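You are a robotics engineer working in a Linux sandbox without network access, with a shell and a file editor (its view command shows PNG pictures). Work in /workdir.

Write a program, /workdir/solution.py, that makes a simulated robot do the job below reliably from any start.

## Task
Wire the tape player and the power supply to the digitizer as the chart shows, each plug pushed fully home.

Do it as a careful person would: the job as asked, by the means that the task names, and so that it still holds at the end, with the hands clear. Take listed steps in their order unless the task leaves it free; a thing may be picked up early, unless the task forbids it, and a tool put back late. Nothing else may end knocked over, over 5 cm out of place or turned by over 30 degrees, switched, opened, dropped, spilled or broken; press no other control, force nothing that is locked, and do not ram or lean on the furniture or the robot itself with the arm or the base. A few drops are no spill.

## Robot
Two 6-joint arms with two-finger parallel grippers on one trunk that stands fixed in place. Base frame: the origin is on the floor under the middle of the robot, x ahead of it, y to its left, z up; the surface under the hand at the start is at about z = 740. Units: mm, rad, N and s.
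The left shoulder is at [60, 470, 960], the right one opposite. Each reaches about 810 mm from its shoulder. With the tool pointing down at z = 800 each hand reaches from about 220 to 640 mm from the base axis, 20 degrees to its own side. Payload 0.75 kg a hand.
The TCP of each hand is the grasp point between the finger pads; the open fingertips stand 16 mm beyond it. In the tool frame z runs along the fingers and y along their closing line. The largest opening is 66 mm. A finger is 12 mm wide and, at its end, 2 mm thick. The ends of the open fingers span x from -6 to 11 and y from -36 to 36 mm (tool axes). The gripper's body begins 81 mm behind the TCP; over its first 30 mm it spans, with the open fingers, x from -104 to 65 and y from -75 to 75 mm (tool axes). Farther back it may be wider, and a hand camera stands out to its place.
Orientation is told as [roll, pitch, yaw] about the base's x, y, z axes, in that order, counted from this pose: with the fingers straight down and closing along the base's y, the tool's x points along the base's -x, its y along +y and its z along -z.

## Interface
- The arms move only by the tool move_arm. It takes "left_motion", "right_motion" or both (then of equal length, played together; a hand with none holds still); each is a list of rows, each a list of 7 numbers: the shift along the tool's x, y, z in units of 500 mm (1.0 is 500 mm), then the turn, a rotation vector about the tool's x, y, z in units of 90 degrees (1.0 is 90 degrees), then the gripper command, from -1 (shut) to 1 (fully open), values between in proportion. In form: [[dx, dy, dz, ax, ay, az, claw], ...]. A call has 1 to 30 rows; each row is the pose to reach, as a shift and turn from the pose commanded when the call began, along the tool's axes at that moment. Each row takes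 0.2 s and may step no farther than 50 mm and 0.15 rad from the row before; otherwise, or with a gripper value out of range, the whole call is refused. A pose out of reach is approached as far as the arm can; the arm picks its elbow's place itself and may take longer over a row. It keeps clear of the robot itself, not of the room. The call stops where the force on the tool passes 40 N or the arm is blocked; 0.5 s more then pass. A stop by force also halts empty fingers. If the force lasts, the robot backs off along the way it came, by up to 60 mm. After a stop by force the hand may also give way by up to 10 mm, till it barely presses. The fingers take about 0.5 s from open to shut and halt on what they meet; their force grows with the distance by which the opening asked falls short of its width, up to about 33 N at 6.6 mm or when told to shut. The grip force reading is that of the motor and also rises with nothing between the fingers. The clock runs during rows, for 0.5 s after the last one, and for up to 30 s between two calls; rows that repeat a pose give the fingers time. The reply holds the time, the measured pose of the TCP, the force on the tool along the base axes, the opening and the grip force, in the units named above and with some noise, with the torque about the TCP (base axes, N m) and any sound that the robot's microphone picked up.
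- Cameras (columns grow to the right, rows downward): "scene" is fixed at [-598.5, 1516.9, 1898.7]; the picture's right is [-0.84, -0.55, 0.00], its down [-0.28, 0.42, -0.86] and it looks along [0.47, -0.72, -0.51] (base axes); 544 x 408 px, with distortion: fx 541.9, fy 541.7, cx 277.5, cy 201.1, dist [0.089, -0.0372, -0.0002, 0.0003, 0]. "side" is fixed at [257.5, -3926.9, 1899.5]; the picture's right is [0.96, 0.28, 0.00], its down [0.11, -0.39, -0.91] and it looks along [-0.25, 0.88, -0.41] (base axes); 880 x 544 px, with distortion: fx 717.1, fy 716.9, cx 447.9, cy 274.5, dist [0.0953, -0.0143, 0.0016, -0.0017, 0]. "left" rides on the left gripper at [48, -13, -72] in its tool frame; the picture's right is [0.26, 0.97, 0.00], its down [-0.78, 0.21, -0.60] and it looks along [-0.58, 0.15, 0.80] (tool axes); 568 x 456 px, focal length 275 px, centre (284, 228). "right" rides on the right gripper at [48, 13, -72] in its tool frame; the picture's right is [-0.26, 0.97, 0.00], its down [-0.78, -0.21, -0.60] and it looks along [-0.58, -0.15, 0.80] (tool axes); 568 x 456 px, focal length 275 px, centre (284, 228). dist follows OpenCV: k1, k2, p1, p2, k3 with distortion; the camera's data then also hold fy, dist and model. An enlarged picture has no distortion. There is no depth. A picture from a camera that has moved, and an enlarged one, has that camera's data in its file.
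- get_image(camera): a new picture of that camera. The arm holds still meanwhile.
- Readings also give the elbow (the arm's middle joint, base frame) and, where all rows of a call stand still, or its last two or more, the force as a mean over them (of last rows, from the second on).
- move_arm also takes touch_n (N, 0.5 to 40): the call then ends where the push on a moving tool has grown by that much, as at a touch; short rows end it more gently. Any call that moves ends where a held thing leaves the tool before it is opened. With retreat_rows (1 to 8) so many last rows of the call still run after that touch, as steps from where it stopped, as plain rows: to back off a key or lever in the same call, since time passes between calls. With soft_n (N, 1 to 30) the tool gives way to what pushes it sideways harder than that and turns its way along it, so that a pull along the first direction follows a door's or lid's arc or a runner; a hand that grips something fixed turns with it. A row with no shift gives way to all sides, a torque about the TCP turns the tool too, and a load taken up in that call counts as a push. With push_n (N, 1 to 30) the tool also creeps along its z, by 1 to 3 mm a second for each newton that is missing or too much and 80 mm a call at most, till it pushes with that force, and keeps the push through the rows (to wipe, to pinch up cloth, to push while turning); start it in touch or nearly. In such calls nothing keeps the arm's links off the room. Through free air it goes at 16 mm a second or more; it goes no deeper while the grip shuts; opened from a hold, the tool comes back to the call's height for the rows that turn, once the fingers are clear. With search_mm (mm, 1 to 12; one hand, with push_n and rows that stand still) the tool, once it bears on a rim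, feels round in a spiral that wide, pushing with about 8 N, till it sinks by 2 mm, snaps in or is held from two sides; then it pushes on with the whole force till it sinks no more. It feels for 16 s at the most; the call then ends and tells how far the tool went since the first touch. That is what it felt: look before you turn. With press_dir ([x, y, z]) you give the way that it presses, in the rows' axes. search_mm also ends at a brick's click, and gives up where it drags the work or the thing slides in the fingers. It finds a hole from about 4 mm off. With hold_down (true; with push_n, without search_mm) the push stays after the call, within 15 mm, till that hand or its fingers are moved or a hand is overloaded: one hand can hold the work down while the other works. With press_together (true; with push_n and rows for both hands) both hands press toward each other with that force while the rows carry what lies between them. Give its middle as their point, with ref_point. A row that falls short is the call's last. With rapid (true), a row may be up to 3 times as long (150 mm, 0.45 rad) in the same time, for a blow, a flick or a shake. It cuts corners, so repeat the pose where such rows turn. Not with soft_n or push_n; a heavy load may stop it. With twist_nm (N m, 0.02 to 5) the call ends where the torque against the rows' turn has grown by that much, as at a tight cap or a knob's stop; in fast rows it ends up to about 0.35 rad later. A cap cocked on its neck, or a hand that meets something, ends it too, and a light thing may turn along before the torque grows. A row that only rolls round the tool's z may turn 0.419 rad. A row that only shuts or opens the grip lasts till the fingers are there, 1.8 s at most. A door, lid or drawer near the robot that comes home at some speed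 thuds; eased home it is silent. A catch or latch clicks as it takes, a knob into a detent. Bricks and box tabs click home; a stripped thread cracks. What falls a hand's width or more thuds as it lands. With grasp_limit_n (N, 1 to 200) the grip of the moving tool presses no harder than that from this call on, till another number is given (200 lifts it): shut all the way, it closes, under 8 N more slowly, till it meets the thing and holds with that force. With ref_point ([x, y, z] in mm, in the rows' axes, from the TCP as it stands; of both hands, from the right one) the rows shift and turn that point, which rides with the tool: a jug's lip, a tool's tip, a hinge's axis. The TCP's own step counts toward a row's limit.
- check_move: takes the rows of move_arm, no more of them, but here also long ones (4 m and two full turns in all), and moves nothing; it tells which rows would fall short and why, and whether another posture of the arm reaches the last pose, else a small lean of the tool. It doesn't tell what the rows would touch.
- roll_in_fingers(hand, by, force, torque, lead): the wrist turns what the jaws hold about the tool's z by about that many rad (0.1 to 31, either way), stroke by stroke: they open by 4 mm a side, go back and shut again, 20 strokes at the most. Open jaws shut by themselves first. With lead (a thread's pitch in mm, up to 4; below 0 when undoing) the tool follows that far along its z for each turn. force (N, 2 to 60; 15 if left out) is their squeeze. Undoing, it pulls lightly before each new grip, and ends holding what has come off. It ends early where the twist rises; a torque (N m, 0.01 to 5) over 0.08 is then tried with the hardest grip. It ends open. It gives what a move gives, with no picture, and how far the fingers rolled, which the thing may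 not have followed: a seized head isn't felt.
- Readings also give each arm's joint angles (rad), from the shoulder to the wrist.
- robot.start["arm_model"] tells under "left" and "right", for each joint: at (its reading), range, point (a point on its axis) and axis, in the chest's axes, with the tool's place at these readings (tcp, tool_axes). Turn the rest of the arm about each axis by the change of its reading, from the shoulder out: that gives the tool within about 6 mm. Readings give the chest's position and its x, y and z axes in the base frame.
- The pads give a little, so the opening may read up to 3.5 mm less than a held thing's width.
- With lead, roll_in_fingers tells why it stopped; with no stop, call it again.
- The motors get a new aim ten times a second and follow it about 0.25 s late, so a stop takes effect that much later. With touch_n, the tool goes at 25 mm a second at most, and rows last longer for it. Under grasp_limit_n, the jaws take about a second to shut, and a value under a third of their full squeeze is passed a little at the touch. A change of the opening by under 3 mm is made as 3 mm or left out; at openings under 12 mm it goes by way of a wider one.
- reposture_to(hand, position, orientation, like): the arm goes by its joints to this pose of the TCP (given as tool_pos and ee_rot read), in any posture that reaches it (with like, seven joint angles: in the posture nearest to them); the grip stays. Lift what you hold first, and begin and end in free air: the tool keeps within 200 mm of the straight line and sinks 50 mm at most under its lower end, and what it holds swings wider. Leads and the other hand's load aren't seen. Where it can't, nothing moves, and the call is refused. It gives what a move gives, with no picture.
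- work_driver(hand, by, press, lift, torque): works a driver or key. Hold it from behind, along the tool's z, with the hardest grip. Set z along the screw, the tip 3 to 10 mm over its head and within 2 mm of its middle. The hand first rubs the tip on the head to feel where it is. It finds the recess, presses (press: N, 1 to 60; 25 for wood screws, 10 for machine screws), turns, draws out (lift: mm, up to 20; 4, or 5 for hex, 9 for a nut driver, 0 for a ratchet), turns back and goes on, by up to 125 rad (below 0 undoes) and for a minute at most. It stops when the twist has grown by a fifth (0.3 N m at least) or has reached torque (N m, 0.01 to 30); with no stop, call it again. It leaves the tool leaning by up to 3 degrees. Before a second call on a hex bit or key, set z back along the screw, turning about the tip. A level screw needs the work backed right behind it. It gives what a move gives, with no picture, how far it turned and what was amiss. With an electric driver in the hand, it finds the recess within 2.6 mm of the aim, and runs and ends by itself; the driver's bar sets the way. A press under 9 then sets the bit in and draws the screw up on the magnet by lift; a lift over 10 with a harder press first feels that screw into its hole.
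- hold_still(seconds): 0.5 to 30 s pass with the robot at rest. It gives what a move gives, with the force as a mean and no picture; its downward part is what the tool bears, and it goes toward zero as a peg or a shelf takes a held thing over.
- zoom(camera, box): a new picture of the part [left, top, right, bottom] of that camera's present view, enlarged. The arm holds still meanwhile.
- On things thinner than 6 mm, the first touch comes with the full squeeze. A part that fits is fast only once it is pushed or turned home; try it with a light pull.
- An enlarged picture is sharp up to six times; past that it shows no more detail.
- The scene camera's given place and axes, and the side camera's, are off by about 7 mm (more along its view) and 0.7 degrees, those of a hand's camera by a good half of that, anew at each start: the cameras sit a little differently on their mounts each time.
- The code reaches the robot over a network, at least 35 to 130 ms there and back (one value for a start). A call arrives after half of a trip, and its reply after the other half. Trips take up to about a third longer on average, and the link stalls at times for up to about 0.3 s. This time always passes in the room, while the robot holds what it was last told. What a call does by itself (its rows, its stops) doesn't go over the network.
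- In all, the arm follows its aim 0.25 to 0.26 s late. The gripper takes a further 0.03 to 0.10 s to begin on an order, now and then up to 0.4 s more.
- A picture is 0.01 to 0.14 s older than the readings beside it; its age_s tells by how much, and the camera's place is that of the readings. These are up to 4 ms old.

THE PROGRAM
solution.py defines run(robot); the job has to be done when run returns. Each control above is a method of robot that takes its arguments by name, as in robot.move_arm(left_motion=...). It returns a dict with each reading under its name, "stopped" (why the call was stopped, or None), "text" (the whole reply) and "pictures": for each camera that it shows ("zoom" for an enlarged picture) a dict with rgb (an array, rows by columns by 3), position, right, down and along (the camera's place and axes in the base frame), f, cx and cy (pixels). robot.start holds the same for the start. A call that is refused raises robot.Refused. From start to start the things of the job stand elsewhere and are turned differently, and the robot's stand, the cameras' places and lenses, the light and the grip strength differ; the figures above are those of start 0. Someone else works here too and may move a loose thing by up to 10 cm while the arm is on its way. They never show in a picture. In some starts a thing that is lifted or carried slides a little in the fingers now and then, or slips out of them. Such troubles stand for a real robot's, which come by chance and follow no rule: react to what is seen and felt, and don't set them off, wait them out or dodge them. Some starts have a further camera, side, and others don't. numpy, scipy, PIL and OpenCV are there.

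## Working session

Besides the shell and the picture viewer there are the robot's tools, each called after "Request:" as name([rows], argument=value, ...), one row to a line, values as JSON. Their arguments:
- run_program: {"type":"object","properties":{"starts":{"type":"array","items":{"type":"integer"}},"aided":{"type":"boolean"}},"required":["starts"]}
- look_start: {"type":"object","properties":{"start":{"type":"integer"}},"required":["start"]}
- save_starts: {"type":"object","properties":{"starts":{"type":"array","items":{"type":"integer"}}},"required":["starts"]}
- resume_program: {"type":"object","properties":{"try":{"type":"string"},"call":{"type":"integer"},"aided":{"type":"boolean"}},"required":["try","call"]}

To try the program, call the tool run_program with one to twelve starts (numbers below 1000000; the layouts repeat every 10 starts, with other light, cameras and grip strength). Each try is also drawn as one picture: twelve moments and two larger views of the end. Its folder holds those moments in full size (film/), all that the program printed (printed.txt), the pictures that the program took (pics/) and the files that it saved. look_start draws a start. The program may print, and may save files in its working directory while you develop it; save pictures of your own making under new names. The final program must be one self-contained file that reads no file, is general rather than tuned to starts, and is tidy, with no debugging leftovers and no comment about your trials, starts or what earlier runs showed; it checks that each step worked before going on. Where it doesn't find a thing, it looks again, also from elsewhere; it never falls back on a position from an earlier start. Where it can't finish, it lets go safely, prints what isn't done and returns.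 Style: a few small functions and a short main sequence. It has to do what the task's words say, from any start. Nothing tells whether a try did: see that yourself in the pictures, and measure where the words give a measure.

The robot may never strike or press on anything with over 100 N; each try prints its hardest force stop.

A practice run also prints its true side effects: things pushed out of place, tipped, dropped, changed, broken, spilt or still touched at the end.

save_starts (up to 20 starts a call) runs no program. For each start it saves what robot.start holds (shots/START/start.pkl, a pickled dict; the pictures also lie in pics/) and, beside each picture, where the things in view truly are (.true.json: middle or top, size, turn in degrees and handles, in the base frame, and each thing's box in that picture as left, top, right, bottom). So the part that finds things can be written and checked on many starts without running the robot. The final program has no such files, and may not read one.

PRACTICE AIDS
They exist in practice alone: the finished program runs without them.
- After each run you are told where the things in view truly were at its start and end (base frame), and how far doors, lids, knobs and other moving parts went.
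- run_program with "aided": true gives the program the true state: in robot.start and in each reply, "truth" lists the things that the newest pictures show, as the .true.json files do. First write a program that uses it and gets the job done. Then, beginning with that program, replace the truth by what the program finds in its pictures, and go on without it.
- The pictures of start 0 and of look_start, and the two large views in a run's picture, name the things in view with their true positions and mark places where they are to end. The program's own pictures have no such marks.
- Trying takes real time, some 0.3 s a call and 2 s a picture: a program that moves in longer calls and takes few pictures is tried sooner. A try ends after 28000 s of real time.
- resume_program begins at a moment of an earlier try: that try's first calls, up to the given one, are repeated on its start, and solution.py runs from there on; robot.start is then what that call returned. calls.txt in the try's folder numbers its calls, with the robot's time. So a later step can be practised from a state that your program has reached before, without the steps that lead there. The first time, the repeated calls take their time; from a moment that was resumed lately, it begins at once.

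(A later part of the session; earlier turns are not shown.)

View /workdir/tmp/m0.png

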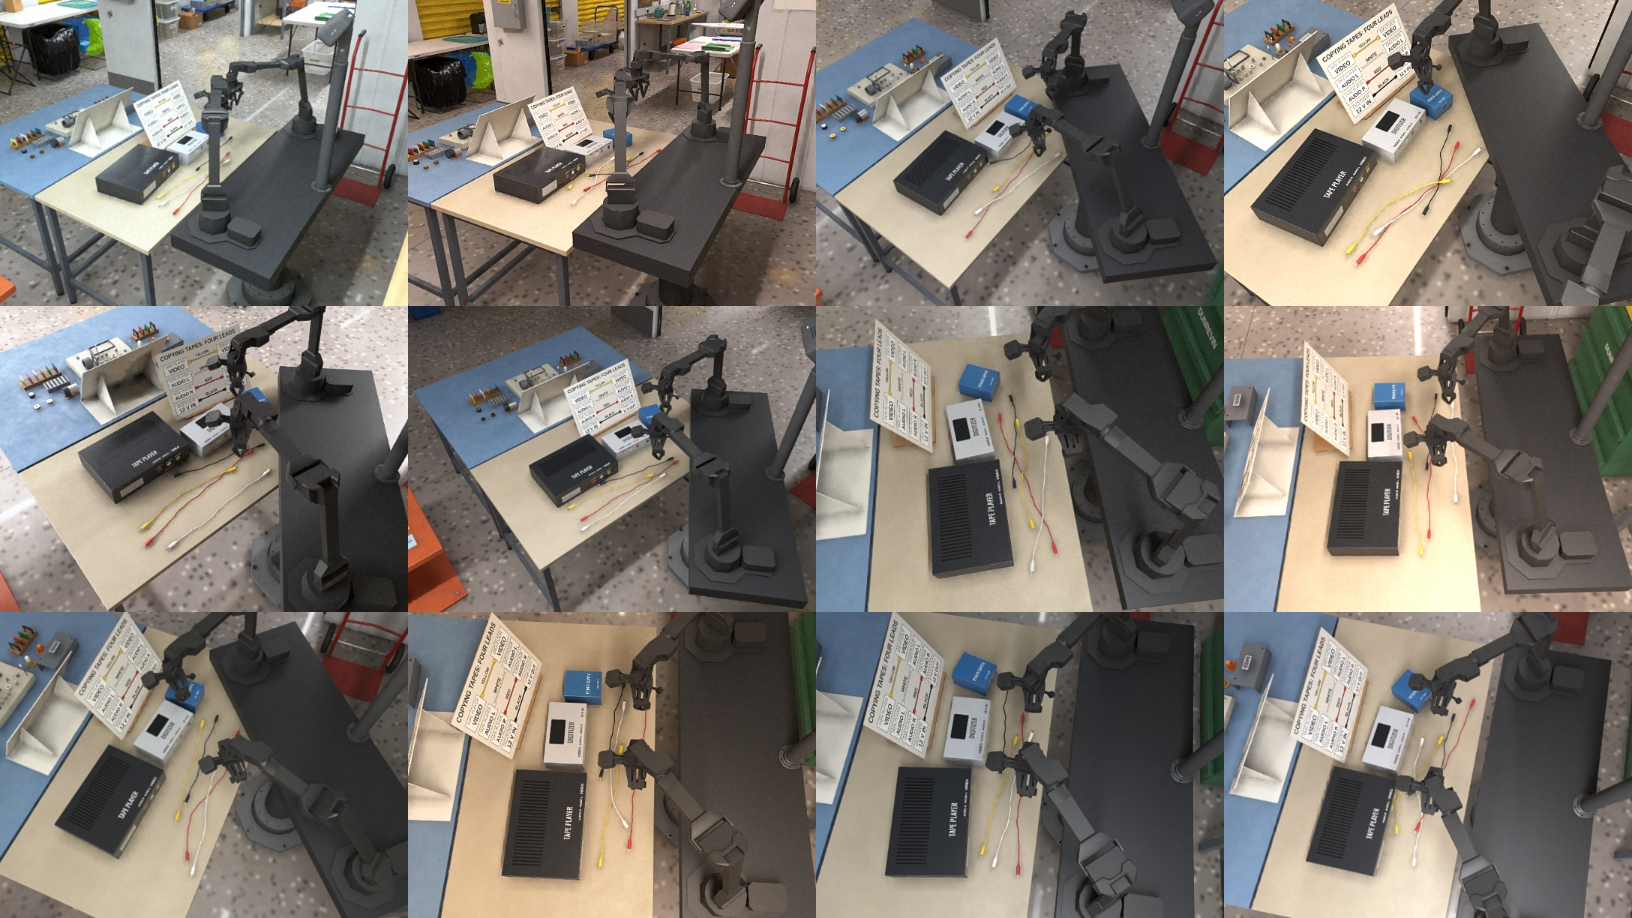

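```bash
mkdir -p /workdir/dev; cd /workdir; cat > dev/base0.py <<'EOF'
import pickle, time, os
import numpy as np, cv2
from scipy.spatial.transform import Rotation as Ro
np.set_printoptions(precision=1, suppress=True, linewidth=200)
R0 = np.diag([-1., 1., -1.])
def rv(v): return Ro.from_rotvec(v).as_matrix()
def lg(R): return Ro.from_matrix(R).as_rotvec()
def ori(yaw, pitch=0., roll=0.):
    "degrees; pitch>0: fingers lean toward heading"
    return Ro.from_euler('xyz', np.radians([roll, -pitch, yaw])).as_matrix() @ R0
class Rec:
    def __init__(s, robot):
        s.r = robot; s.log = [('start', {}, robot.start)]; s.last = robot.start
        s.cmd = {h: s.pose(h) for h in ('left', 'right')}; s.claw = dict(left=1., right=1.)
    def call(s, name, **k):
        o = getattr(s.r, name)(**k); s.log.append((name, k, o))
        if 'left_tool_pos' in o: s.last = o
        return o
    def pose(s, h):
        return np.array(s.last[h + '_tool_pos']), Ro.from_euler('xyz', s.last[h + '_ee_rot']).as_matrix() @ R0
    def go(s, h, p, R=None, claw=None, step=40, hold=1, **k):
        p0, Rc = s.cmd[h]; p = np.array(p, float)
        if R is None: R = Rc
        if claw is not None: s.claw[h] = claw
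        d = Rc.T @ (p - p0); w = lg(Rc.T @ R)
        n = int(max(1, np.ceil(np.linalg.norm(d) / step), np.ceil(np.linalg.norm(w) / .13)))
        rows = [list(d * i / n / 500) + list(w * i / n / (np.pi / 2)) + [s.claw[h]] for i in list(range(1, n + 1)) + [n] * hold]
        o = s.call('move_arm', **{h + '_motion': [[float(x) for x in r] for r in rows]}, **k)
        s.cmd[h] = (p, R)
        pm, Rm = s.pose(h)
        print(h, 'cmd', p, 'err', pm - p, np.degrees(lg(Rm @ R.T)), 'F', o[h + '_force'], 'w', o[h + '_grip_width'], o['stopped'], list(o['pictures']), 't', o['clock'])
        return o
    def save(s):
        pickle.dump(s.log, open('log.pkl', 'wb'))
EOF
cat dev/base0.py > solution.py; cat >> solution.py <<'EOF'
def run(robot):
    r = Rec(robot)
    print(os.getcwd(), [m for m in dir(robot) if not m.startswith('_')])
    try:
        r.go('left', [330, 350, 1000], ori(0))
        o = r.go('right', [380, -80, 900], ori(0))
        print(o['text'])
        o = r.call('get_image', camera='right'); print(o['text'], list(o))
        r.go('right', [400, -80, 950], ori(0, 40))
        r.call('get_image', camera='right')
        r.go('right', [420, -60, 800], ori(0, 20))
        r.call('get_image', camera='right')
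        o = r.call('zoom', camera='right', box=[184, 128, 384, 288]); print(o['text'], {k: (v if k != 'rgb' else v.shape) for k, v in o['pictures']['zoom'].items()})
        r.go('right', [420, -60, 850], ori(0, 0))
        r.go('right', [384, -71, 800], ori(-98, 0))
        r.call('get_image', camera='right')
        o = r.call('zoom', camera='right', box=[184, 128, 384, 288])
        r.go('right', [384, -71, 800], claw=-0.6, hold=3)
        r.call('get_image', camera='right')
        for d in (1, 2, 3, 4, 5, 4, 3, 2, 1, 0):
            r.go('right', [384 + d, -71, 800])
        for d in (1, 2, 3, 4, 5, 4, 3, 2, 1, 0):
            r.go('right', [384, -71, 800 + d])
        o = r.call('check_move', right_motion=[[0, 0, 0, 0, 0, 0, 1], [-.6, 0, 0, 0, 0, 0, 1],[0, .9, 0, 0, 0, 0, 1]]); print(o)
        r.go('left', [420, 200, 830], ori(0, 20))
        r.call('get_image', camera='left')
        o = r.call('zoom', camera='left', box=[184, 128, 384, 288])
    finally:
        r.save()
EOF
```

```text
(no output)
```

Request:
run_program(starts=[0], aided=true)

```text
start 0: the program ran to its end; ended at 39 s after 38 calls; force stops 0; side effects: none; picture: runs/002_start0/film.png
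truly, at the start (base frame, mm): yellow lead middle [413.0, 141.0, 743.0]; yellow plug middle [440.0, 354.0, 746.0], turned -7.0 degrees; yellow plug middle [384.0, -71.0, 746.0], turned 172.0 degrees; white lead middle [366.0, 146.0, 743.0]; white plug middle [393.0, 388.0, 746.0], turned -7.0 degrees; white plug middle [328.0, -94.0, 747.0], turned 173.0 degrees; red lead middle [339.0, 120.0, 743.0]; red plug middle [309.0, 402.0, 746.0], turned 11.0 degrees; red plug middle [369.0, -163.0, 746.0], turned 12.0 degrees; black lead middle [435.0, -137.0, 743.0]; black plug middle [423.0, 55.0, 746.0], turned -179.0 degrees; black plug middle [447.0, -328.0, 746.0], turned 174.0 degrees; digitizer middle [559.0, -66.0, 777.0], turned -88.0 degrees; power supply middle [576.0, -305.0, 777.0], turned -106.0 degrees
truly, at the end (base frame, mm): yellow lead middle [413.0, 141.0, 743.0]; yellow plug middle [440.0, 354.0, 746.0], turned -7.0 degrees; yellow plug middle [384.0, -71.0, 746.0], turned 172.0 degrees; white lead middle [366.0, 146.0, 743.0]; white plug middle [393.0, 388.0, 746.0], turned -7.0 degrees; white plug middle [328.0, -94.0, 747.0], turned 173.0 degrees; red lead middle [339.0, 120.0, 743.0]; red plug middle [309.0, 402.0, 746.0], turned 11.0 degrees; red plug middle [369.0, -163.0, 746.0], turned 12.0 degrees; black lead middle [435.0, -137.0, 743.0]; black plug middle [423.0, 55.0, 746.0], turned -179.0 degrees; digitizer middle [559.0, -66.0, 777.0], turned -88.0 degrees; tape player middle [619.0, 282.0, 785.0], turned -83.0 degrees; power supply middle [576.0, -305.0, 777.0], turned -106.0 degrees; wiring chart middle [776.0, -153.0, 882.0], turned -89.0 degrees
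 shoulder); short by 236.0 mm and 0.0 rad; no clear posture reaches the last pose from here)', 'truth': [{'name': 'yellow lead', 'centre': [413.0, 141.0, 743.0], 'corners': [[437.0, 330.0, 746.0], [437.0, 330.0, 746.0], [387.0, -47.0, 746.0], [387.0, -47.0, 746.0]], 'top_z': 746.0}, {'name': 'yellow plug', 'centre': [440.0, 354.0, 746.0], 'size': [13.0, 13.0, 52.0], 'yaw': -7.0, 'tilt': 90, 'foot_top_z': [739.0, 754.0]}, {'name': 'yellow plug', 'centre': [384.0, -71.0, 746.0], 'size': [13.0, 13.0, 52.0], 'yaw': 172.0, 'tilt': 90, 'foot_top_z': [739.0, 754.0]}, {'name': 'white lead', 'centre': [366.0, 146.0, 743.0], 'corners': [[390.0, 364.0, 746.0], [390.0, 364.0, 746.0], [334.0, -71.0, 747.0], [334.0, -71.0, 747.0]], 'top_z': 747.0}, {'name': 'white plug', 'centre': [393.0, 388.0, 746.0], 'size': [13.0, 13.0, 52.0], 'yaw': -7.0, 'tilt': 90, 'foot_top_z': [739.0, 754.0]}, {'name': 'white plug', 'centre': [328.0, -94.0, 747.0], 'size': [13.0, 13.0, 52.0], 'yaw': 173.0, 'tilt': 89, 'foot_top_z': [739.0, 754.0]}, {'name': 'red lead', 'centre': [339.0, 120.0, 743.0], 'corners': [[367.0, -139.0, 746.0], [312.0, 378.0, 746.0], [312.0, 378.0, 746.0], [367.0, -139.0, 746.0]], 'top_z': 746.0}, {'name': 'red plug', 'centre': [309.0, 402.0, 746.0], 'size': [13.0, 13.0, 52.0], 'yaw': 11.0, 'tilt': 90, 'foot_top_z': [740.0, 753.0]}, {'name': 'red plug', 'centre': [369.0, -163.0, 746.0], 'size': [13.0, 13.0, 52.0], 'yaw': 12.0, 'tilt': 90, 'foot_top_z': [740.0, 753.0]}, {'name': 'black lead', 'centre': [435.0, -137.0, 743.0], 'corners': [[446.0, -306.0, 746.0], [424.0, 33.0, 746.0], [424.0, 33.0, 746.0], [446.0, -306.0, 746.0]], 'top_z': 746.0}, {'name': 'black plug', 'centre': [423.0, 55.0, 746.0], 'size': [13.0, 13.0, 48.0], 'yaw': -179.0, 'tilt': 90, 'foot_top_z': [740.0, 753.0]},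 {'name': 'digitizer', 'centre': [559.0, -66.0, 777.0], 'size': [240.0, 140.0, 75.0], 'yaw': -88.0, 'tilt': 0, 'foot_top_z': [740.0, 815.0]}, {'name': 'power supply', 'centre': [576.0, -305.0, 777.0], 'size': [110.0, 140.0, 75.0], 'yaw': -106.0, 'tilt': 0, 'foot_top_z': [740.0, 815.0]}, {'name': 'tape player', 'centre': [619.0, 282.0, 785.0], 'size': [360.0, 250.0, 90.0], 'yaw': -83.0, 'tilt': 0, 'foot_top_z': [740.0, 830.0]}, {'name': 'wiring chart', 'centre': [776.0, -153.0, 882.0], 'size': [420.0, 162.0, 284.0], 'yaw': -89.0, 'tilt': 0, 'foot_top_z': [740.0, 1024.0]}], 'pictures': {}}
left cmd [420. 200. 830.] err [-0.3  1.5  4.1] [-0.5  0.3  0.3] F [-3.7, 4.3, 3.7] w 66.1 None [] t 38.4
```

```bash
cd /workdir; ls runs/002_start0 runs/002_start0/pics; cut -c1-700 runs/002_start0/printed.txt; head -5 runs/002_start0/calls.txt | cut -c1-200
```

```text
runs/002_start0:
calls.txt
film
film.png
log.pkl
pics
printed.txt
solution.py

runs/002_start0/pics:
000_left.json
000_left.png
000_right.json
000_right.png
000_scene.json
000_scene.png
000_side.json
000_side.png
003_right.json
003_right.png
006_right.json
006_right.png
008_right.json
008_right.png
009_zoom.json
009_zoom.png
013_right.json
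013_right.png
014_zoom.json
014_zoom.png
016_right.json
016_right.png
043_left.json
043_left.png
044_zoom.json
044_zoom.png
/workdir/runs/002_start0 ['Refused', 'start']
left cmd [ 330.  350. 1000.] err [ 0.9 -0.7 -3.5] [0.  1.1 0. ] F [7.3, -4.5, 3.0] w 66.1 None [] t 2.2
right cmd [380. -80. 900.] err [-3.1 -1.4  4.7] [0. 0. 0.] F [-7.4, -8.3, 0.4] w 66.1 None [] t 4.0
clock: 4.0
left_tool_pos: [330.7, 349.4, 996.3]
left_ee_rot: [0.0, 0.019, 0.0]
left_force: [6.7, -3.4, 1.8]
left_ft_torque: [0.14, 0.17, -0.01]
left_grip_width: 66.1
left_finger_force: 0.0
left_joint angles: [0.414, -0.169, 0.0, 1.974, 0.009, 1.354, 0.412]
left_elbow: [68.1, 467.0, 1266.0]
right_tool_pos: [376.9, -81.4, 904.7]
right_ee_rot: [0.0, 0.0, 0.0]
right_force: [-7.4, -8.3, 0.4]
right_ft_torque: [-0.16, 0.16, -0.05]
right_grip_width: 66.1
right_finger_force: 0.1
right_joint angles: [0.887, 0.567, 0.0, 1.264, 0.0, 1.312, 0.887]
right_elbow: [194.1, -306.0, 1181.1]
right joints allow a turn about the tool's z of: [2.094, -3.84]
chest position: [-0.1, -0.1, 959.9]
chest axes: [[1.0, 0.0, 0.0], [0.0, 1.0, 0.0], [0.0, 0.0, 1.0]]
taken ['stopped', 'text', 'taken', 'truth', 'pictures']
right cmd [400. -80. 950.] err [  0.8   0.  -11.9] [-1.1  0.9 -0.1] F [5.5, 9.8, -1.3] w 66.1 None [] t 6.2
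right cmd [420. -60. 800.] err [-0.7  4.7  5.5] [ 0.3 -0.2 -0.2] F [-5.9, -8.3, 1.0] w 66.1 None [] t 8.0
2.84 times; it has an f, cx and cy of its own {'position': array([348.7, -42.3, 857.4]), 'right': array([0.2, 1. , 0.1]), 'down': array([ 0.5, -0.2,  0.8]), 'along': array([ 0.8, -0.2, -0.6]), 'f': 782.2, 'cx': 284.0, 'cy': 284.8, 'age_s': 0.032, 'rgb': (456, 568, 3)}
right cmd [420. -60. 850.] err [-1.6  1.8  5.1] [ 0.2 -0.2 -0.2] F [-9.6, -9.5, 0.5] w 66.1 None [] t 9.7
right cmd [384. -71. 800.] err [ -1.1  -3.9 -14.2] [-1.1  1.   0.2] F [7.2, 7.6, -4.0] w 66.1 None [] t 13.3
right cmd [384. -71. 800.] err [ -1.9  -3.5 -13.3] [-1.2  1.   0.1] F [3.2, 2.7, -4.4] w 12.9 None [] t 15.3
right cmd [385. -71. 800.] err [ -3.2  -3.7 -12.7] [-1.3  1.   0.1] F [-2.6, -2.6, -4.0] w 12.9 None [] t 16.5
right cmd [386. -71. 800.] err [ -3.9  -3.4 -12.3] [-1.3  1.   0.1] F [-1.2, -1.2, -3.6] w 12.9 None [] t 17.6
right cmd [387. -71. 800.] err [ -3.9  -2.1 -10.7] [-1.1  0.8  0.1] F [1.3, 2.6, -2.8] w 12.9 None [] t 18.6
right cmd [388. -71. 800.] err [ -3.9  -2.6 -10.3] [-1.   0.8  0.1] F [1.8, 1.9, -3.3] w 12.9 None [] t 19.6
right cmd [389. -71. 800.] err [ -3.5  -3.4 -10.1] [-0.9  0.8  0.1] F [-1.1, -2.5, -1.7] w 12.9 None [] t 20.6
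right cmd [388. -71. 800.] err [-2.3 -3.2 -9.7] [-0.9  0.8  0.1] F [0.0, -1.3, -1.8] w 12.9 None [] t 21.6
right cmd [387. -71. 800.] err [-1.3 -2.9 -9.4] [-0.8  0.8  0.1] F [-1.4, -0.7, -2.6] w 12.9 None [] t 22.7
right cmd [386. -71. 800.] err [-0.3 -2.6 -9.2] [-0.8  0.7  0.1] F [4.6, 3.9, -2.3] w 12.9 None [] t 23.7
right cmd [385. -71. 800.] err [ 0.5 -2.4 -9.1] [-0.7  0.7  0.1] F [2.1, 2.7, -1.8] w 12.9 None [] t 24.7
right cmd [384. -71. 800.] err [ 0.4 -1.2 -8.8] [-0.7  0.7  0.1] F [5.7, 6.2, -2.8] w 12.9 None [] t 25.8
right cmd [384. -71. 801.] err [ -0.8  -2.9 -11.7] [-0.9  0.9  0.1] F [6.8, 9.0, -2.5] w 12.9 None [] t 26.8
right cmd [384. -71. 802.] err [ -1.   -2.9 -12.5] [-0.9  0.9  0.1] F [6.4, 6.8, -3.6] w 12.9 None [] t 27.8
right cmd [384. -71. 803.] err [ -1.1  -2.9 -13.4] [-0.9  0.9  0.1] F [6.7, 7.8, -4.1] w 12.9 None [] t 28.9
right cmd [384. -71. 804.] err [ -1.2  -2.9 -14.2] [-0.9  0.9  0.1] F [6.9, 7.3, -4.1] w 12.9 None [] t 29.9
right cmd [384. -71. 805.] err [ -1.3  -3.  -14.8] [-0.9  0.9  0.1] F [6.7, 7.1, -3.4] w 12.9 None [] t 30.9
right cmd [384. -71. 804.] err [ -1.5  -3.  -13.6] [-0.9  0.9  0.1] F [6.0, 6.1, -3.9] w 12.9 None [] t 32.0
right cmd [384. -71. 803.] err [ -1.5  -2.9 -12.4] [-0.9  0.9  0.1] F [0.8, 0.9, -3.7] w 12.9 None [] t 33.0
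right cmd [384. -71. 802.] err [ -1.6  -2.4 -10.8] [-0.9  0.9  0.1] F [2.5, 1.6, -3.4] w 12.9 None [] t 34.0
right cmd [384. -71. 801.] err [-1.5 -2.3 -9.6] [-0.9  0.9  0.1] F [2.5, 3.2, -3.4] w 12.9 None [] t 35.0
right cmd [384. -71. 800.] err [-1.2 -1.9 -8.5] [-0.7  0.7  0.1] F [4.1, 4.8, -2.3] w 12.9 None [] t 36.1
{'stopped': None, 'text': 'right hand would fall short: row 3 (row 3: joint 2 at its end (1 is at the shoulder); short by 236.0 mm and 0.0 rad; no clear posture reaches the last pose from here)', 'right hand would fall short': 'row 3 (row 3: joint 2 at its end (1 is at the shoulder); short by 236.0 mm and 0.0 rad; no clear posture reaches the last pose from here)', 'truth': [{'name': 'yellow lead', 'centre': [413.0, 141.0, 743.0], 'corners': [[437.0, 330.0, 746.0], [437.0, 330.0, 746.0], [387.0, -47.0, 746.0], [387.0, -47.0, 746.0]], 'top_z': 746.0}, {'name': 'yellow plug', 'centre': [440.0, 354.0, 746.0], 'size': [13.0, 13.0, 52.0], 'yaw': -7.0, 'tilt': 90, 'foot_top_z': [739.0, 754.0]}, {'
left cmd [420. 200. 830.] err [-0.3  1.5  4.1] [-0.5  0.3  0.3] F [-3.7, 4.3, 3.7] w 66.1 None [] t 38.4
1 2.2 s move_arm
2 4.0 s move_arm
3 4.2 s get_image
4 6.2 s move_arm
5 6.3 s get_image
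```

```bash
cd /workdir; cat > dev/mont.py <<'EOF'
import sys,cv2,numpy as np
def mont(ims,out,cols=3,rot=True,scale=1.0,labels=None):
    a=[]
    for i,f in enumerate(ims):
        x=cv2.imread(f) if isinstance(f,str) else np.ascontiguousarray(f[...,::-1])
        if rot: x=cv2.rotate(x,cv2.ROTATE_180)
        s=min(568/x.shape[1],456/x.shape[0])*scale
        x=cv2.resize(x,None,fx=s,fy=s,interpolation=cv2.INTER_AREA)
        c=np.zeros((int(456*scale)+1,int(568*scale)+1,3),np.uint8); c[:x.shape[0],:x.shape[1]]=x
        t=labels[i] if labels else (f.split('/')[-1][:-4] if isinstance(f,str) else str(i))
        cv2.putText(c,t,(3,14),0,.5,(255,0,255),1); a.append(c)
    while len(a)%cols: a.append(a[0]*0)
    cv2.imwrite(out,np.vstack([np.hstack(a[i:i+cols]) for i in range(0,len(a),cols)]))
if __name__=='__main__':
    mont(sys.argv[3:],'/workdir/tmp/m0.png',int(sys.argv[1]),scale=float(sys.argv[2]))
EOF
P=runs/002_start0/pics; python3 dev/mont.py 3 1 $P/003_right.png $P/006_right.png $P/008_right.png $P/009_zoom.png $P/013_right.png $P/014_zoom.png $P/016_right.png $P/043_left.png $P/044_zoom.png
```

```text
(no output)
```

View /workdir/tmp/m0.png

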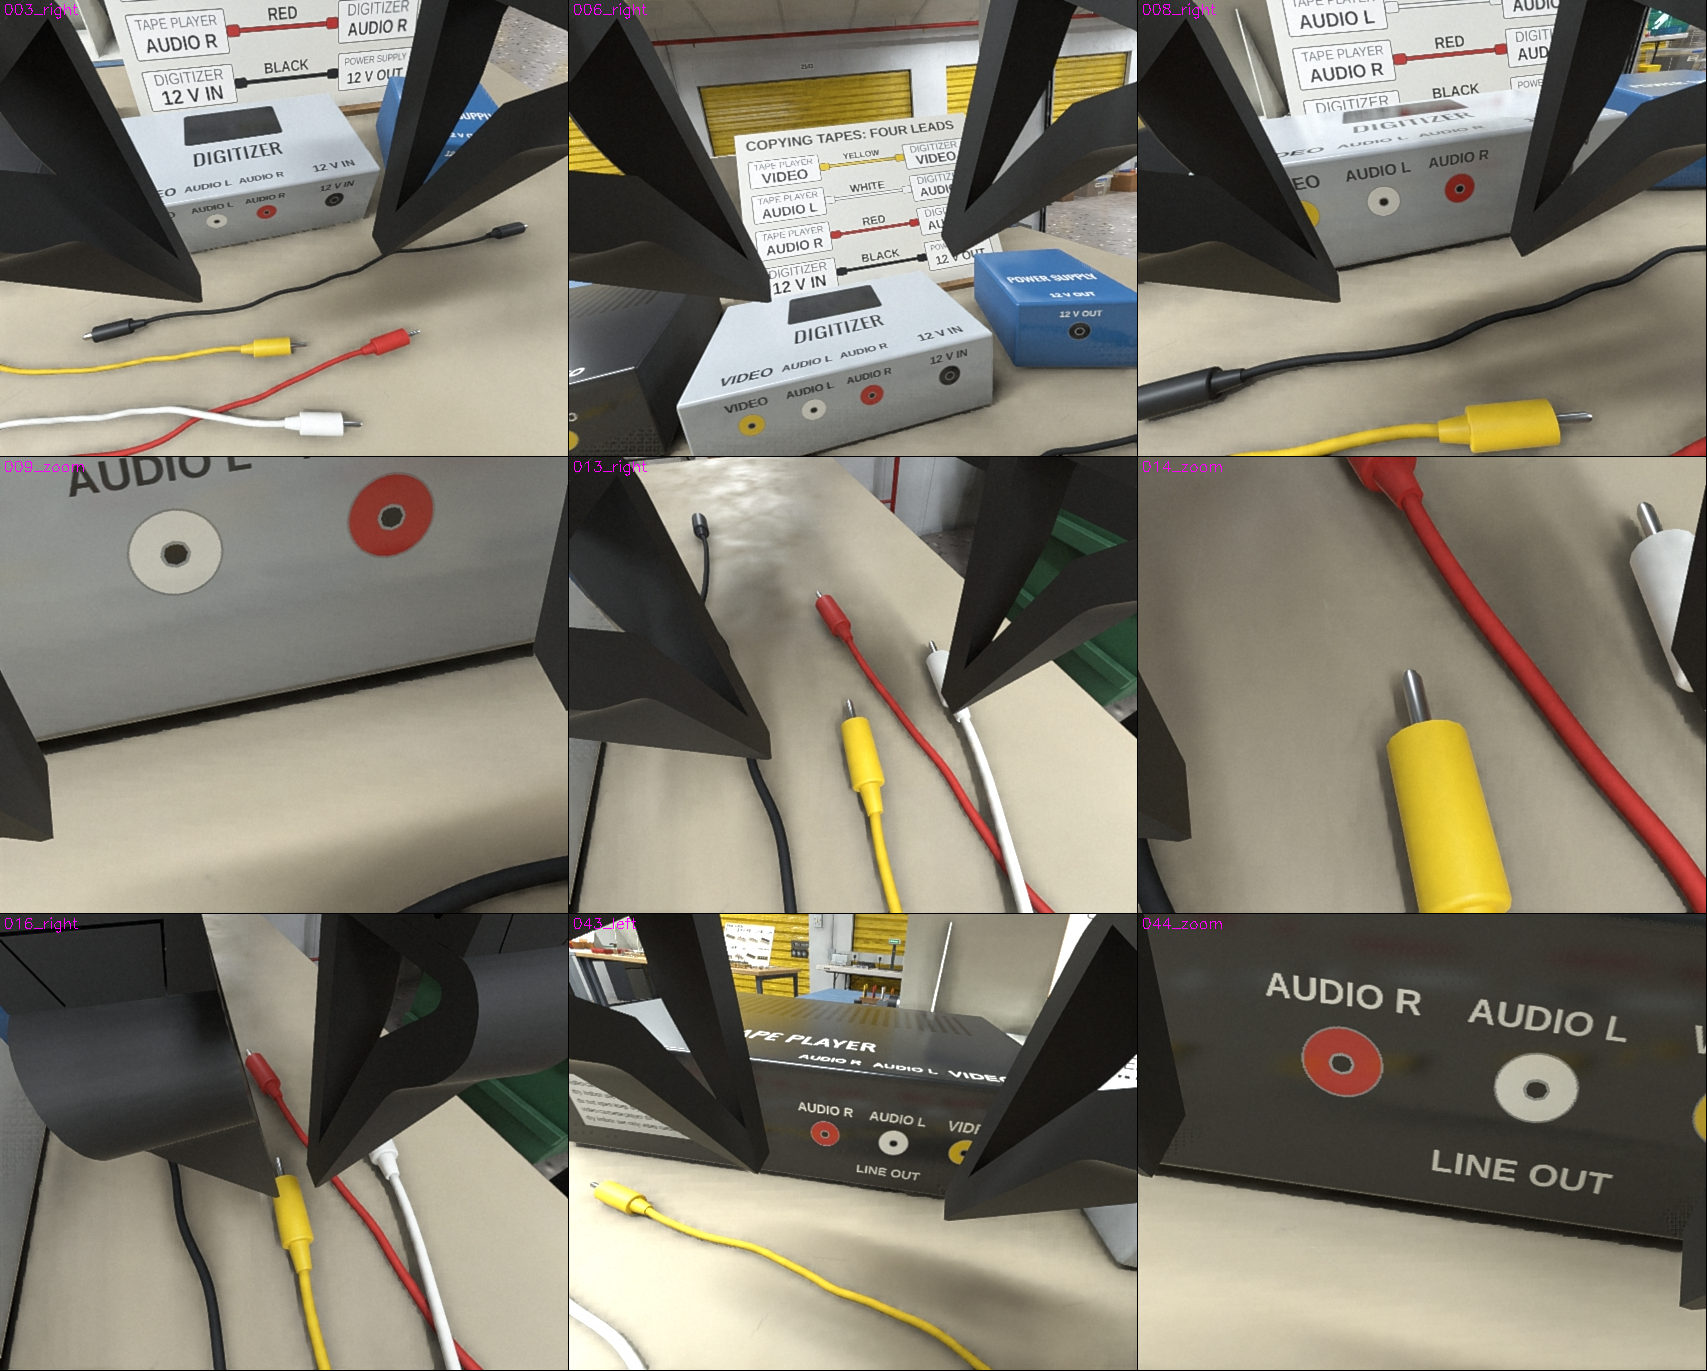

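View /workdir/runs/002_start0/film.png

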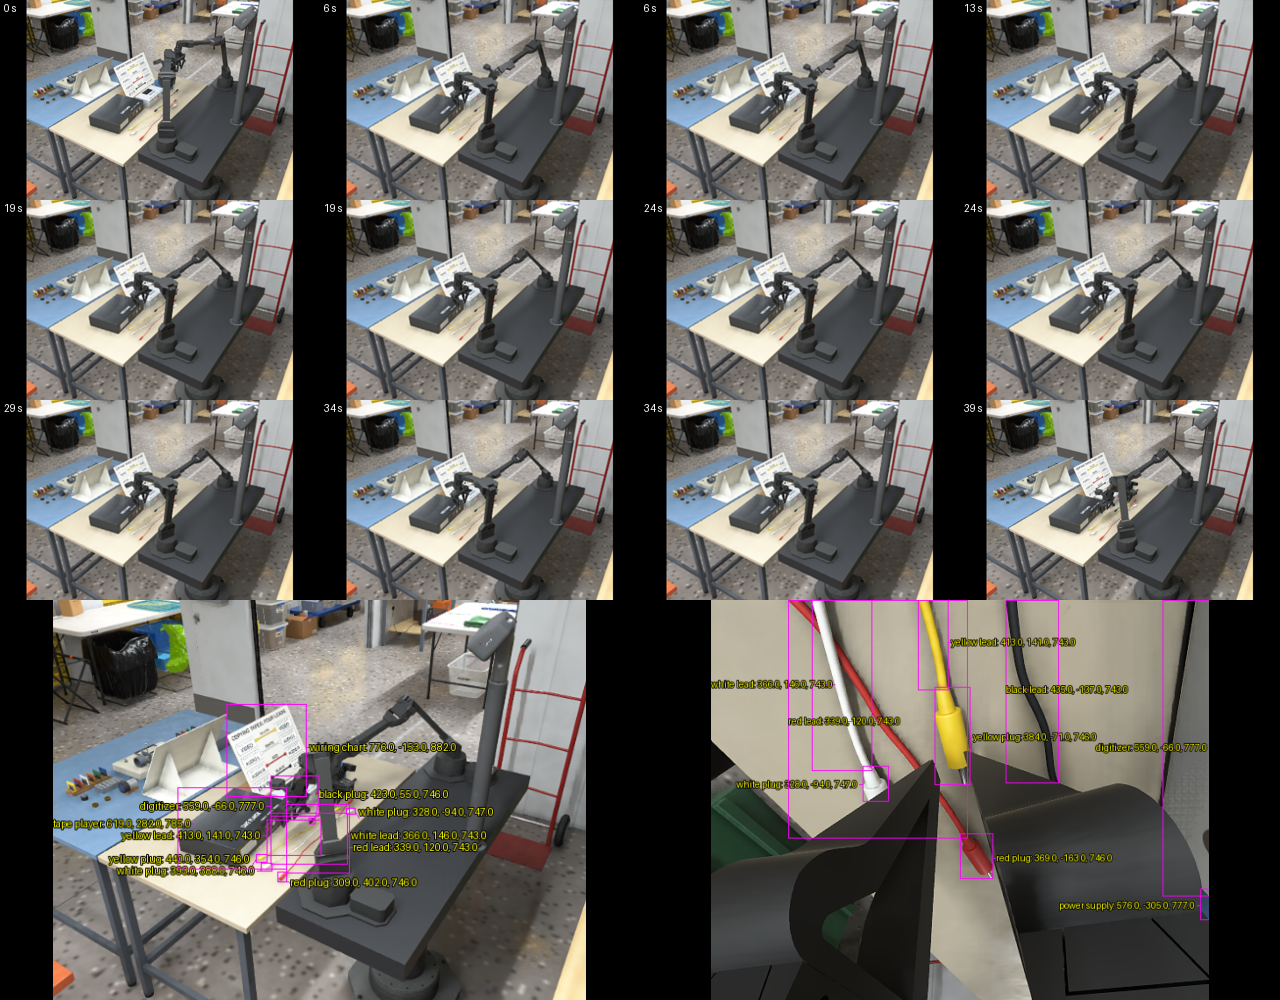

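```bash
cd /workdir; cat >> dev/base0.py <<'EOF'
JI = [0, 1, 3, 4, 5, 6]
class Kin:
    def __init__(s, start, h):
        m = start['arm_model'][h]; c = np.array([0, 0, 960.])
        s.at = np.array(m['at'])[JI]; s.lim = np.array(m['range'])[JI]
        s.pt = np.array(m['point'])[JI] + c; s.ax = np.array(m['axis'])[JI]; s.ax /= np.linalg.norm(s.ax, axis=1)[:, None]
        s.tcp = np.array(m['tcp']) + c; s.R = Ro.from_matrix(np.array(m['tool_axes']).T).as_matrix()
    def fk(s, q):
        R = np.eye(3); t = np.zeros(3); P = []; A = []
        for i in range(6):
            P.append(R @ s.pt[i] + t); A.append(R @ s.ax[i])
            r = cv2.Rodrigues(s.ax[i] * (q[i] - s.at[i]))[0]
            t = t + R @ (s.pt[i] - r @ s.pt[i]); R = R @ r
        p = R @ s.tcp + t; A = np.array(A); P = np.array(P)
        return p, R @ s.R, np.vstack([np.cross(A, p - P).T, A.T])
    def ik(s, p, R, q):
        q = np.array(q, float)
        for _ in range(60):
            pp, RR, J = s.fk(q); e = np.r_[p - pp, 200 * lg(R @ RR.T)]; J = J.copy(); J[3:] *= 200
            if np.abs(e).max() < 1e-3: break
            d = np.linalg.solve(J.T @ J + 1 * np.eye(6), J.T @ e); q += d * min(1, .4 / np.abs(d).max())
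        return q
def truth(o, name): return [t for t in o['truth'] if t['name'] == name]
EOF
cat dev/base0.py > solution.py; cat >> solution.py <<'EOF'
def run(robot):
    r = Rec(robot); cmds = []
    rng = np.random.default_rng(0)
    def go(h, *a, **k):
        o = r.go(h, *a, **k); cmds.append((h, r.cmd[h], len(r.log) - 1)); return o
    try:
        for h, other, sg in (('right', 'left', 1), ('left', 'right', -1)):
            go(other, [330, 450 * sg, 1000], ori(0))
            for i in range(24):
                y = rng.uniform(-250, 30) if h == 'right' else rng.uniform(-30, 280)
                x = rng.uniform(330, 430); z = rng.uniform(850, 960)
                tgt = np.array([490, -60 if y < 80 else 180]); yaw = np.degrees(np.arctan2(tgt[1] - y, tgt[0] - x + 80)) + rng.uniform(-10, 10)
                go(h, [x, y, z], ori(yaw, rng.uniform(-5, 30), rng.uniform(-10, 10)), hold=2)
                r.call('get_image', camera=h)
        go('left', [330, 450, 1000], ori(0))
        for h, p, yaw, name in (('right', [489, -100, 790], 2, 'digitizer'), ('right', [509, -286, 790], -16, 'power supply'), ('left', [495, 250, 795], 7, 'tape player')):
            n = np.array([np.cos(np.radians(yaw)), np.sin(np.radians(yaw)), 0]); p = np.array(p, float)
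            go(h, p - 60 * n + [0, 0, 80], ori(yaw, 45), claw=-1)
            go(h, p - 40 * n)
            r.call('get_image', camera=h)
            t0 = None
            for d in range(-30, 50, 4):
                o = go(h, p + d * n)
                t = truth(o, name); print('    ', d, [(x['centre'], x['yaw']) for x in t])
                if o['stopped']: break
                if t:
                    t0 = t0 or t[0]['centre']
                    if np.linalg.norm(np.array(t0) - t[0]['centre']) > 6: break
            r.call('get_image', camera=h)
            go(h, p - 60 * n); go(h, p - 60 * n + [0, 0, 120])
    finally:
        r.save(); pickle.dump(cmds, open('cmds.pkl', 'wb'))
EOF
```

```text
(no output)
```

Request:
run_program(starts=[0], aided=true)

```text
start 0: the program ran to its end; ended at 171 s after 152 calls; force stops 0; side effects: none; picture: runs/003_start0/film.png
truly, at the start (base frame, mm): yellow lead middle [413.0, 141.0, 743.0]; yellow plug middle [440.0, 354.0, 746.0], turned -7.0 degrees; yellow plug middle [384.0, -71.0, 746.0], turned 172.0 degrees; white lead middle [366.0, 146.0, 743.0]; white plug middle [393.0, 388.0, 746.0], turned -7.0 degrees; white plug middle [328.0, -94.0, 747.0], turned 173.0 degrees; red lead middle [339.0, 120.0, 743.0]; red plug middle [309.0, 402.0, 746.0], turned 11.0 degrees; red plug middle [369.0, -163.0, 746.0], turned 12.0 degrees; black lead middle [435.0, -137.0, 743.0]; black plug middle [423.0, 55.0, 746.0], turned -179.0 degrees; black plug middle [447.0, -328.0, 746.0], turned 174.0 degrees; digitizer middle [559.0, -66.0, 777.0], turned -88.0 degrees; power supply middle [576.0, -305.0, 777.0], turned -106.0 degrees
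truly, at the end (base frame, mm): yellow lead middle [413.0, 141.0, 743.0]; yellow plug middle [440.0, 354.0, 746.0], turned -7.0 degrees; white lead middle [366.0, 146.0, 743.0]; white plug middle [393.0, 388.0, 746.0], turned -7.0 degrees; white plug middle [328.0, -94.0, 747.0], turned 173.0 degrees; red lead middle [339.0, 120.0, 743.0]; red plug middle [309.0, 402.0, 746.0], turned 11.0 degrees; black lead middle [435.0, -137.0, 743.0]; black plug middle [423.0, 55.0, 746.0], turned -179.0 degrees; power supply middle [584.0, -307.0, 777.0], turned -108.0 degrees; tape player middle [627.0, 282.0, 785.0], turned -82.0 degrees; digitizer middle [569.0, -66.0, 777.0], turned -86.0 degrees; wiring chart middle [776.0, -153.0, 882.0], turned -89.0 degrees
.0, 777.0], -108.0)]
right cmd [ 451.3 -269.5  790. ] err [-2.2 -0.1 -9.4] [-0.3  0.9 -0. ] F [4.3, 3.3, -6.3] w 0.0 None [] t 150.8
right cmd [ 451.3 -269.5  910. ] err [ -3.1  -1.  -11.1] [-0.6  1.2  0.1] F [-0.7, 0.0, -5.4] w 0.0 None [] t 152.4
left cmd [435.4 242.7 875. ] err [-1.9  0.8  1.9] [-0.7  0.3 -0. ] F [-3.5, 5.0, 2.5] w 0.0 None [] t 154.6
left cmd [455.3 245.1 795. ] err [-1.  -1.9  2.5] [-0.5  0.  -0.3] F [-5.4, 3.2, 4.6] w 0.0 None [] t 156.1
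left cmd [465.2 246.3 795. ] err [-0.6 -2.1  3.1] [-0.6 -0.1 -0.1] F [-5.7, 4.6, 3.3] w 0.0 None [] t 157.3
     -30 [([619.0, 282.0, 785.0], -83.0)]
left cmd [469.2 246.8 795. ] err [-1.1 -2.2  2.9] [-0.6 -0.  -0.2] F [-6.4, 4.7, 3.2] w 0.0 None [] t 158.3
     -26 [([619.0, 282.0, 785.0], -83.0)]
left cmd [473.2 247.3 795. ] err [-2.1 -2.1  2.7] [-0.6 -0.  -0.2] F [-6.7, 4.4, 3.7] w 0.0 None [] t 159.3
     -22 [([619.0, 282.0, 785.0], -83.0)]
left cmd [477.1 247.8 795. ] err [-1.9 -1.7  3.3] [-0.7 -0.  -0.1] F [-6.3, 4.3, 3.0] w 0.0 None [] t 160.3
     -18 [([619.0, 282.0, 785.0], -83.0)]
left cmd [481.1 248.3 795. ] err [-3.5 -2.8  1.8] [-0.6  0.1 -0.3] F [-8.7, 3.4, 2.7] w 0.0 None [] t 161.4
     -14 [([619.0, 282.0, 785.0], -83.0)]
left cmd [485.1 248.8 795. ] err [-7.2 -5.  -0.5] [-0.7  0.7 -0.3] F [-13.5, 4.5, 3.5] w 0.0 None [] t 162.4
     -10 [([619.0, 282.0, 785.0], -83.0)]
left cmd [489.  249.3 795. ] err [-10.9  -6.7  -2.1] [-0.6  0.9 -0.7] F [-18.0, 4.4, 3.9] w 0.0 None [] t 163.4
     -6 [([619.0, 282.0, 785.0], -83.0)]
left cmd [493.  249.8 795. ] err [-14.4  -8.8  -4.7] [-0.5  1.5 -0.9] F [-23.1, 4.5, 3.9] w 0.0 None [] t 164.5
     -2 [([619.0, 282.0, 785.0], -83.0)]
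left cmd [497.  250.2 795. ] err [-18.1  -9.4  -8.7] [-0.4  2.  -0.8] F [-28.4, 5.4, 4.8] w 0.0 None [] t 165.5
     2 [([619.0, 282.0, 785.0], -83.0)]
left cmd [501.  250.7 795. ] err [-19.8 -10.6 -10. ] [-0.4  2.2 -1.2] F [-31.1, 4.6, 5.0] w 0.0 None [] t 166.5
     6 [([621.0, 282.0, 785.0], -83.0)]
left cmd [504.9 251.2 795. ] err [-21.2 -11.5  -9.9] [-0.5  2.3 -1.1] F [-30.2, 4.6, 4.9] w 0.0 None [] t 167.5
     10 [([623.0, 282.0, 785.0], -83.0)]
left cmd [508.9 251.7 795. ] err [-21.3 -13.8  -9.5] [-0.6  2.2 -1.3] F [-30.2, 1.7, 4.1] w 0.0 None [] t 168.6
     14 [([627.0, 282.0, 785.0], -82.0)]
left cmd [435.4 242.7 795. ] err [-1.6  0.8 -9.6] [0.2 1.1 0.2] F [6.3, -4.8, -5.6] w 0.0 None [] t 169.9
left cmd [435.4 242.7 915. ] err [ -2.8   2.2 -12. ] [ 0.7  1.4 -0. ] F [-1.7, 0.3, -5.9] w 0.0 None [] t 171.4
```

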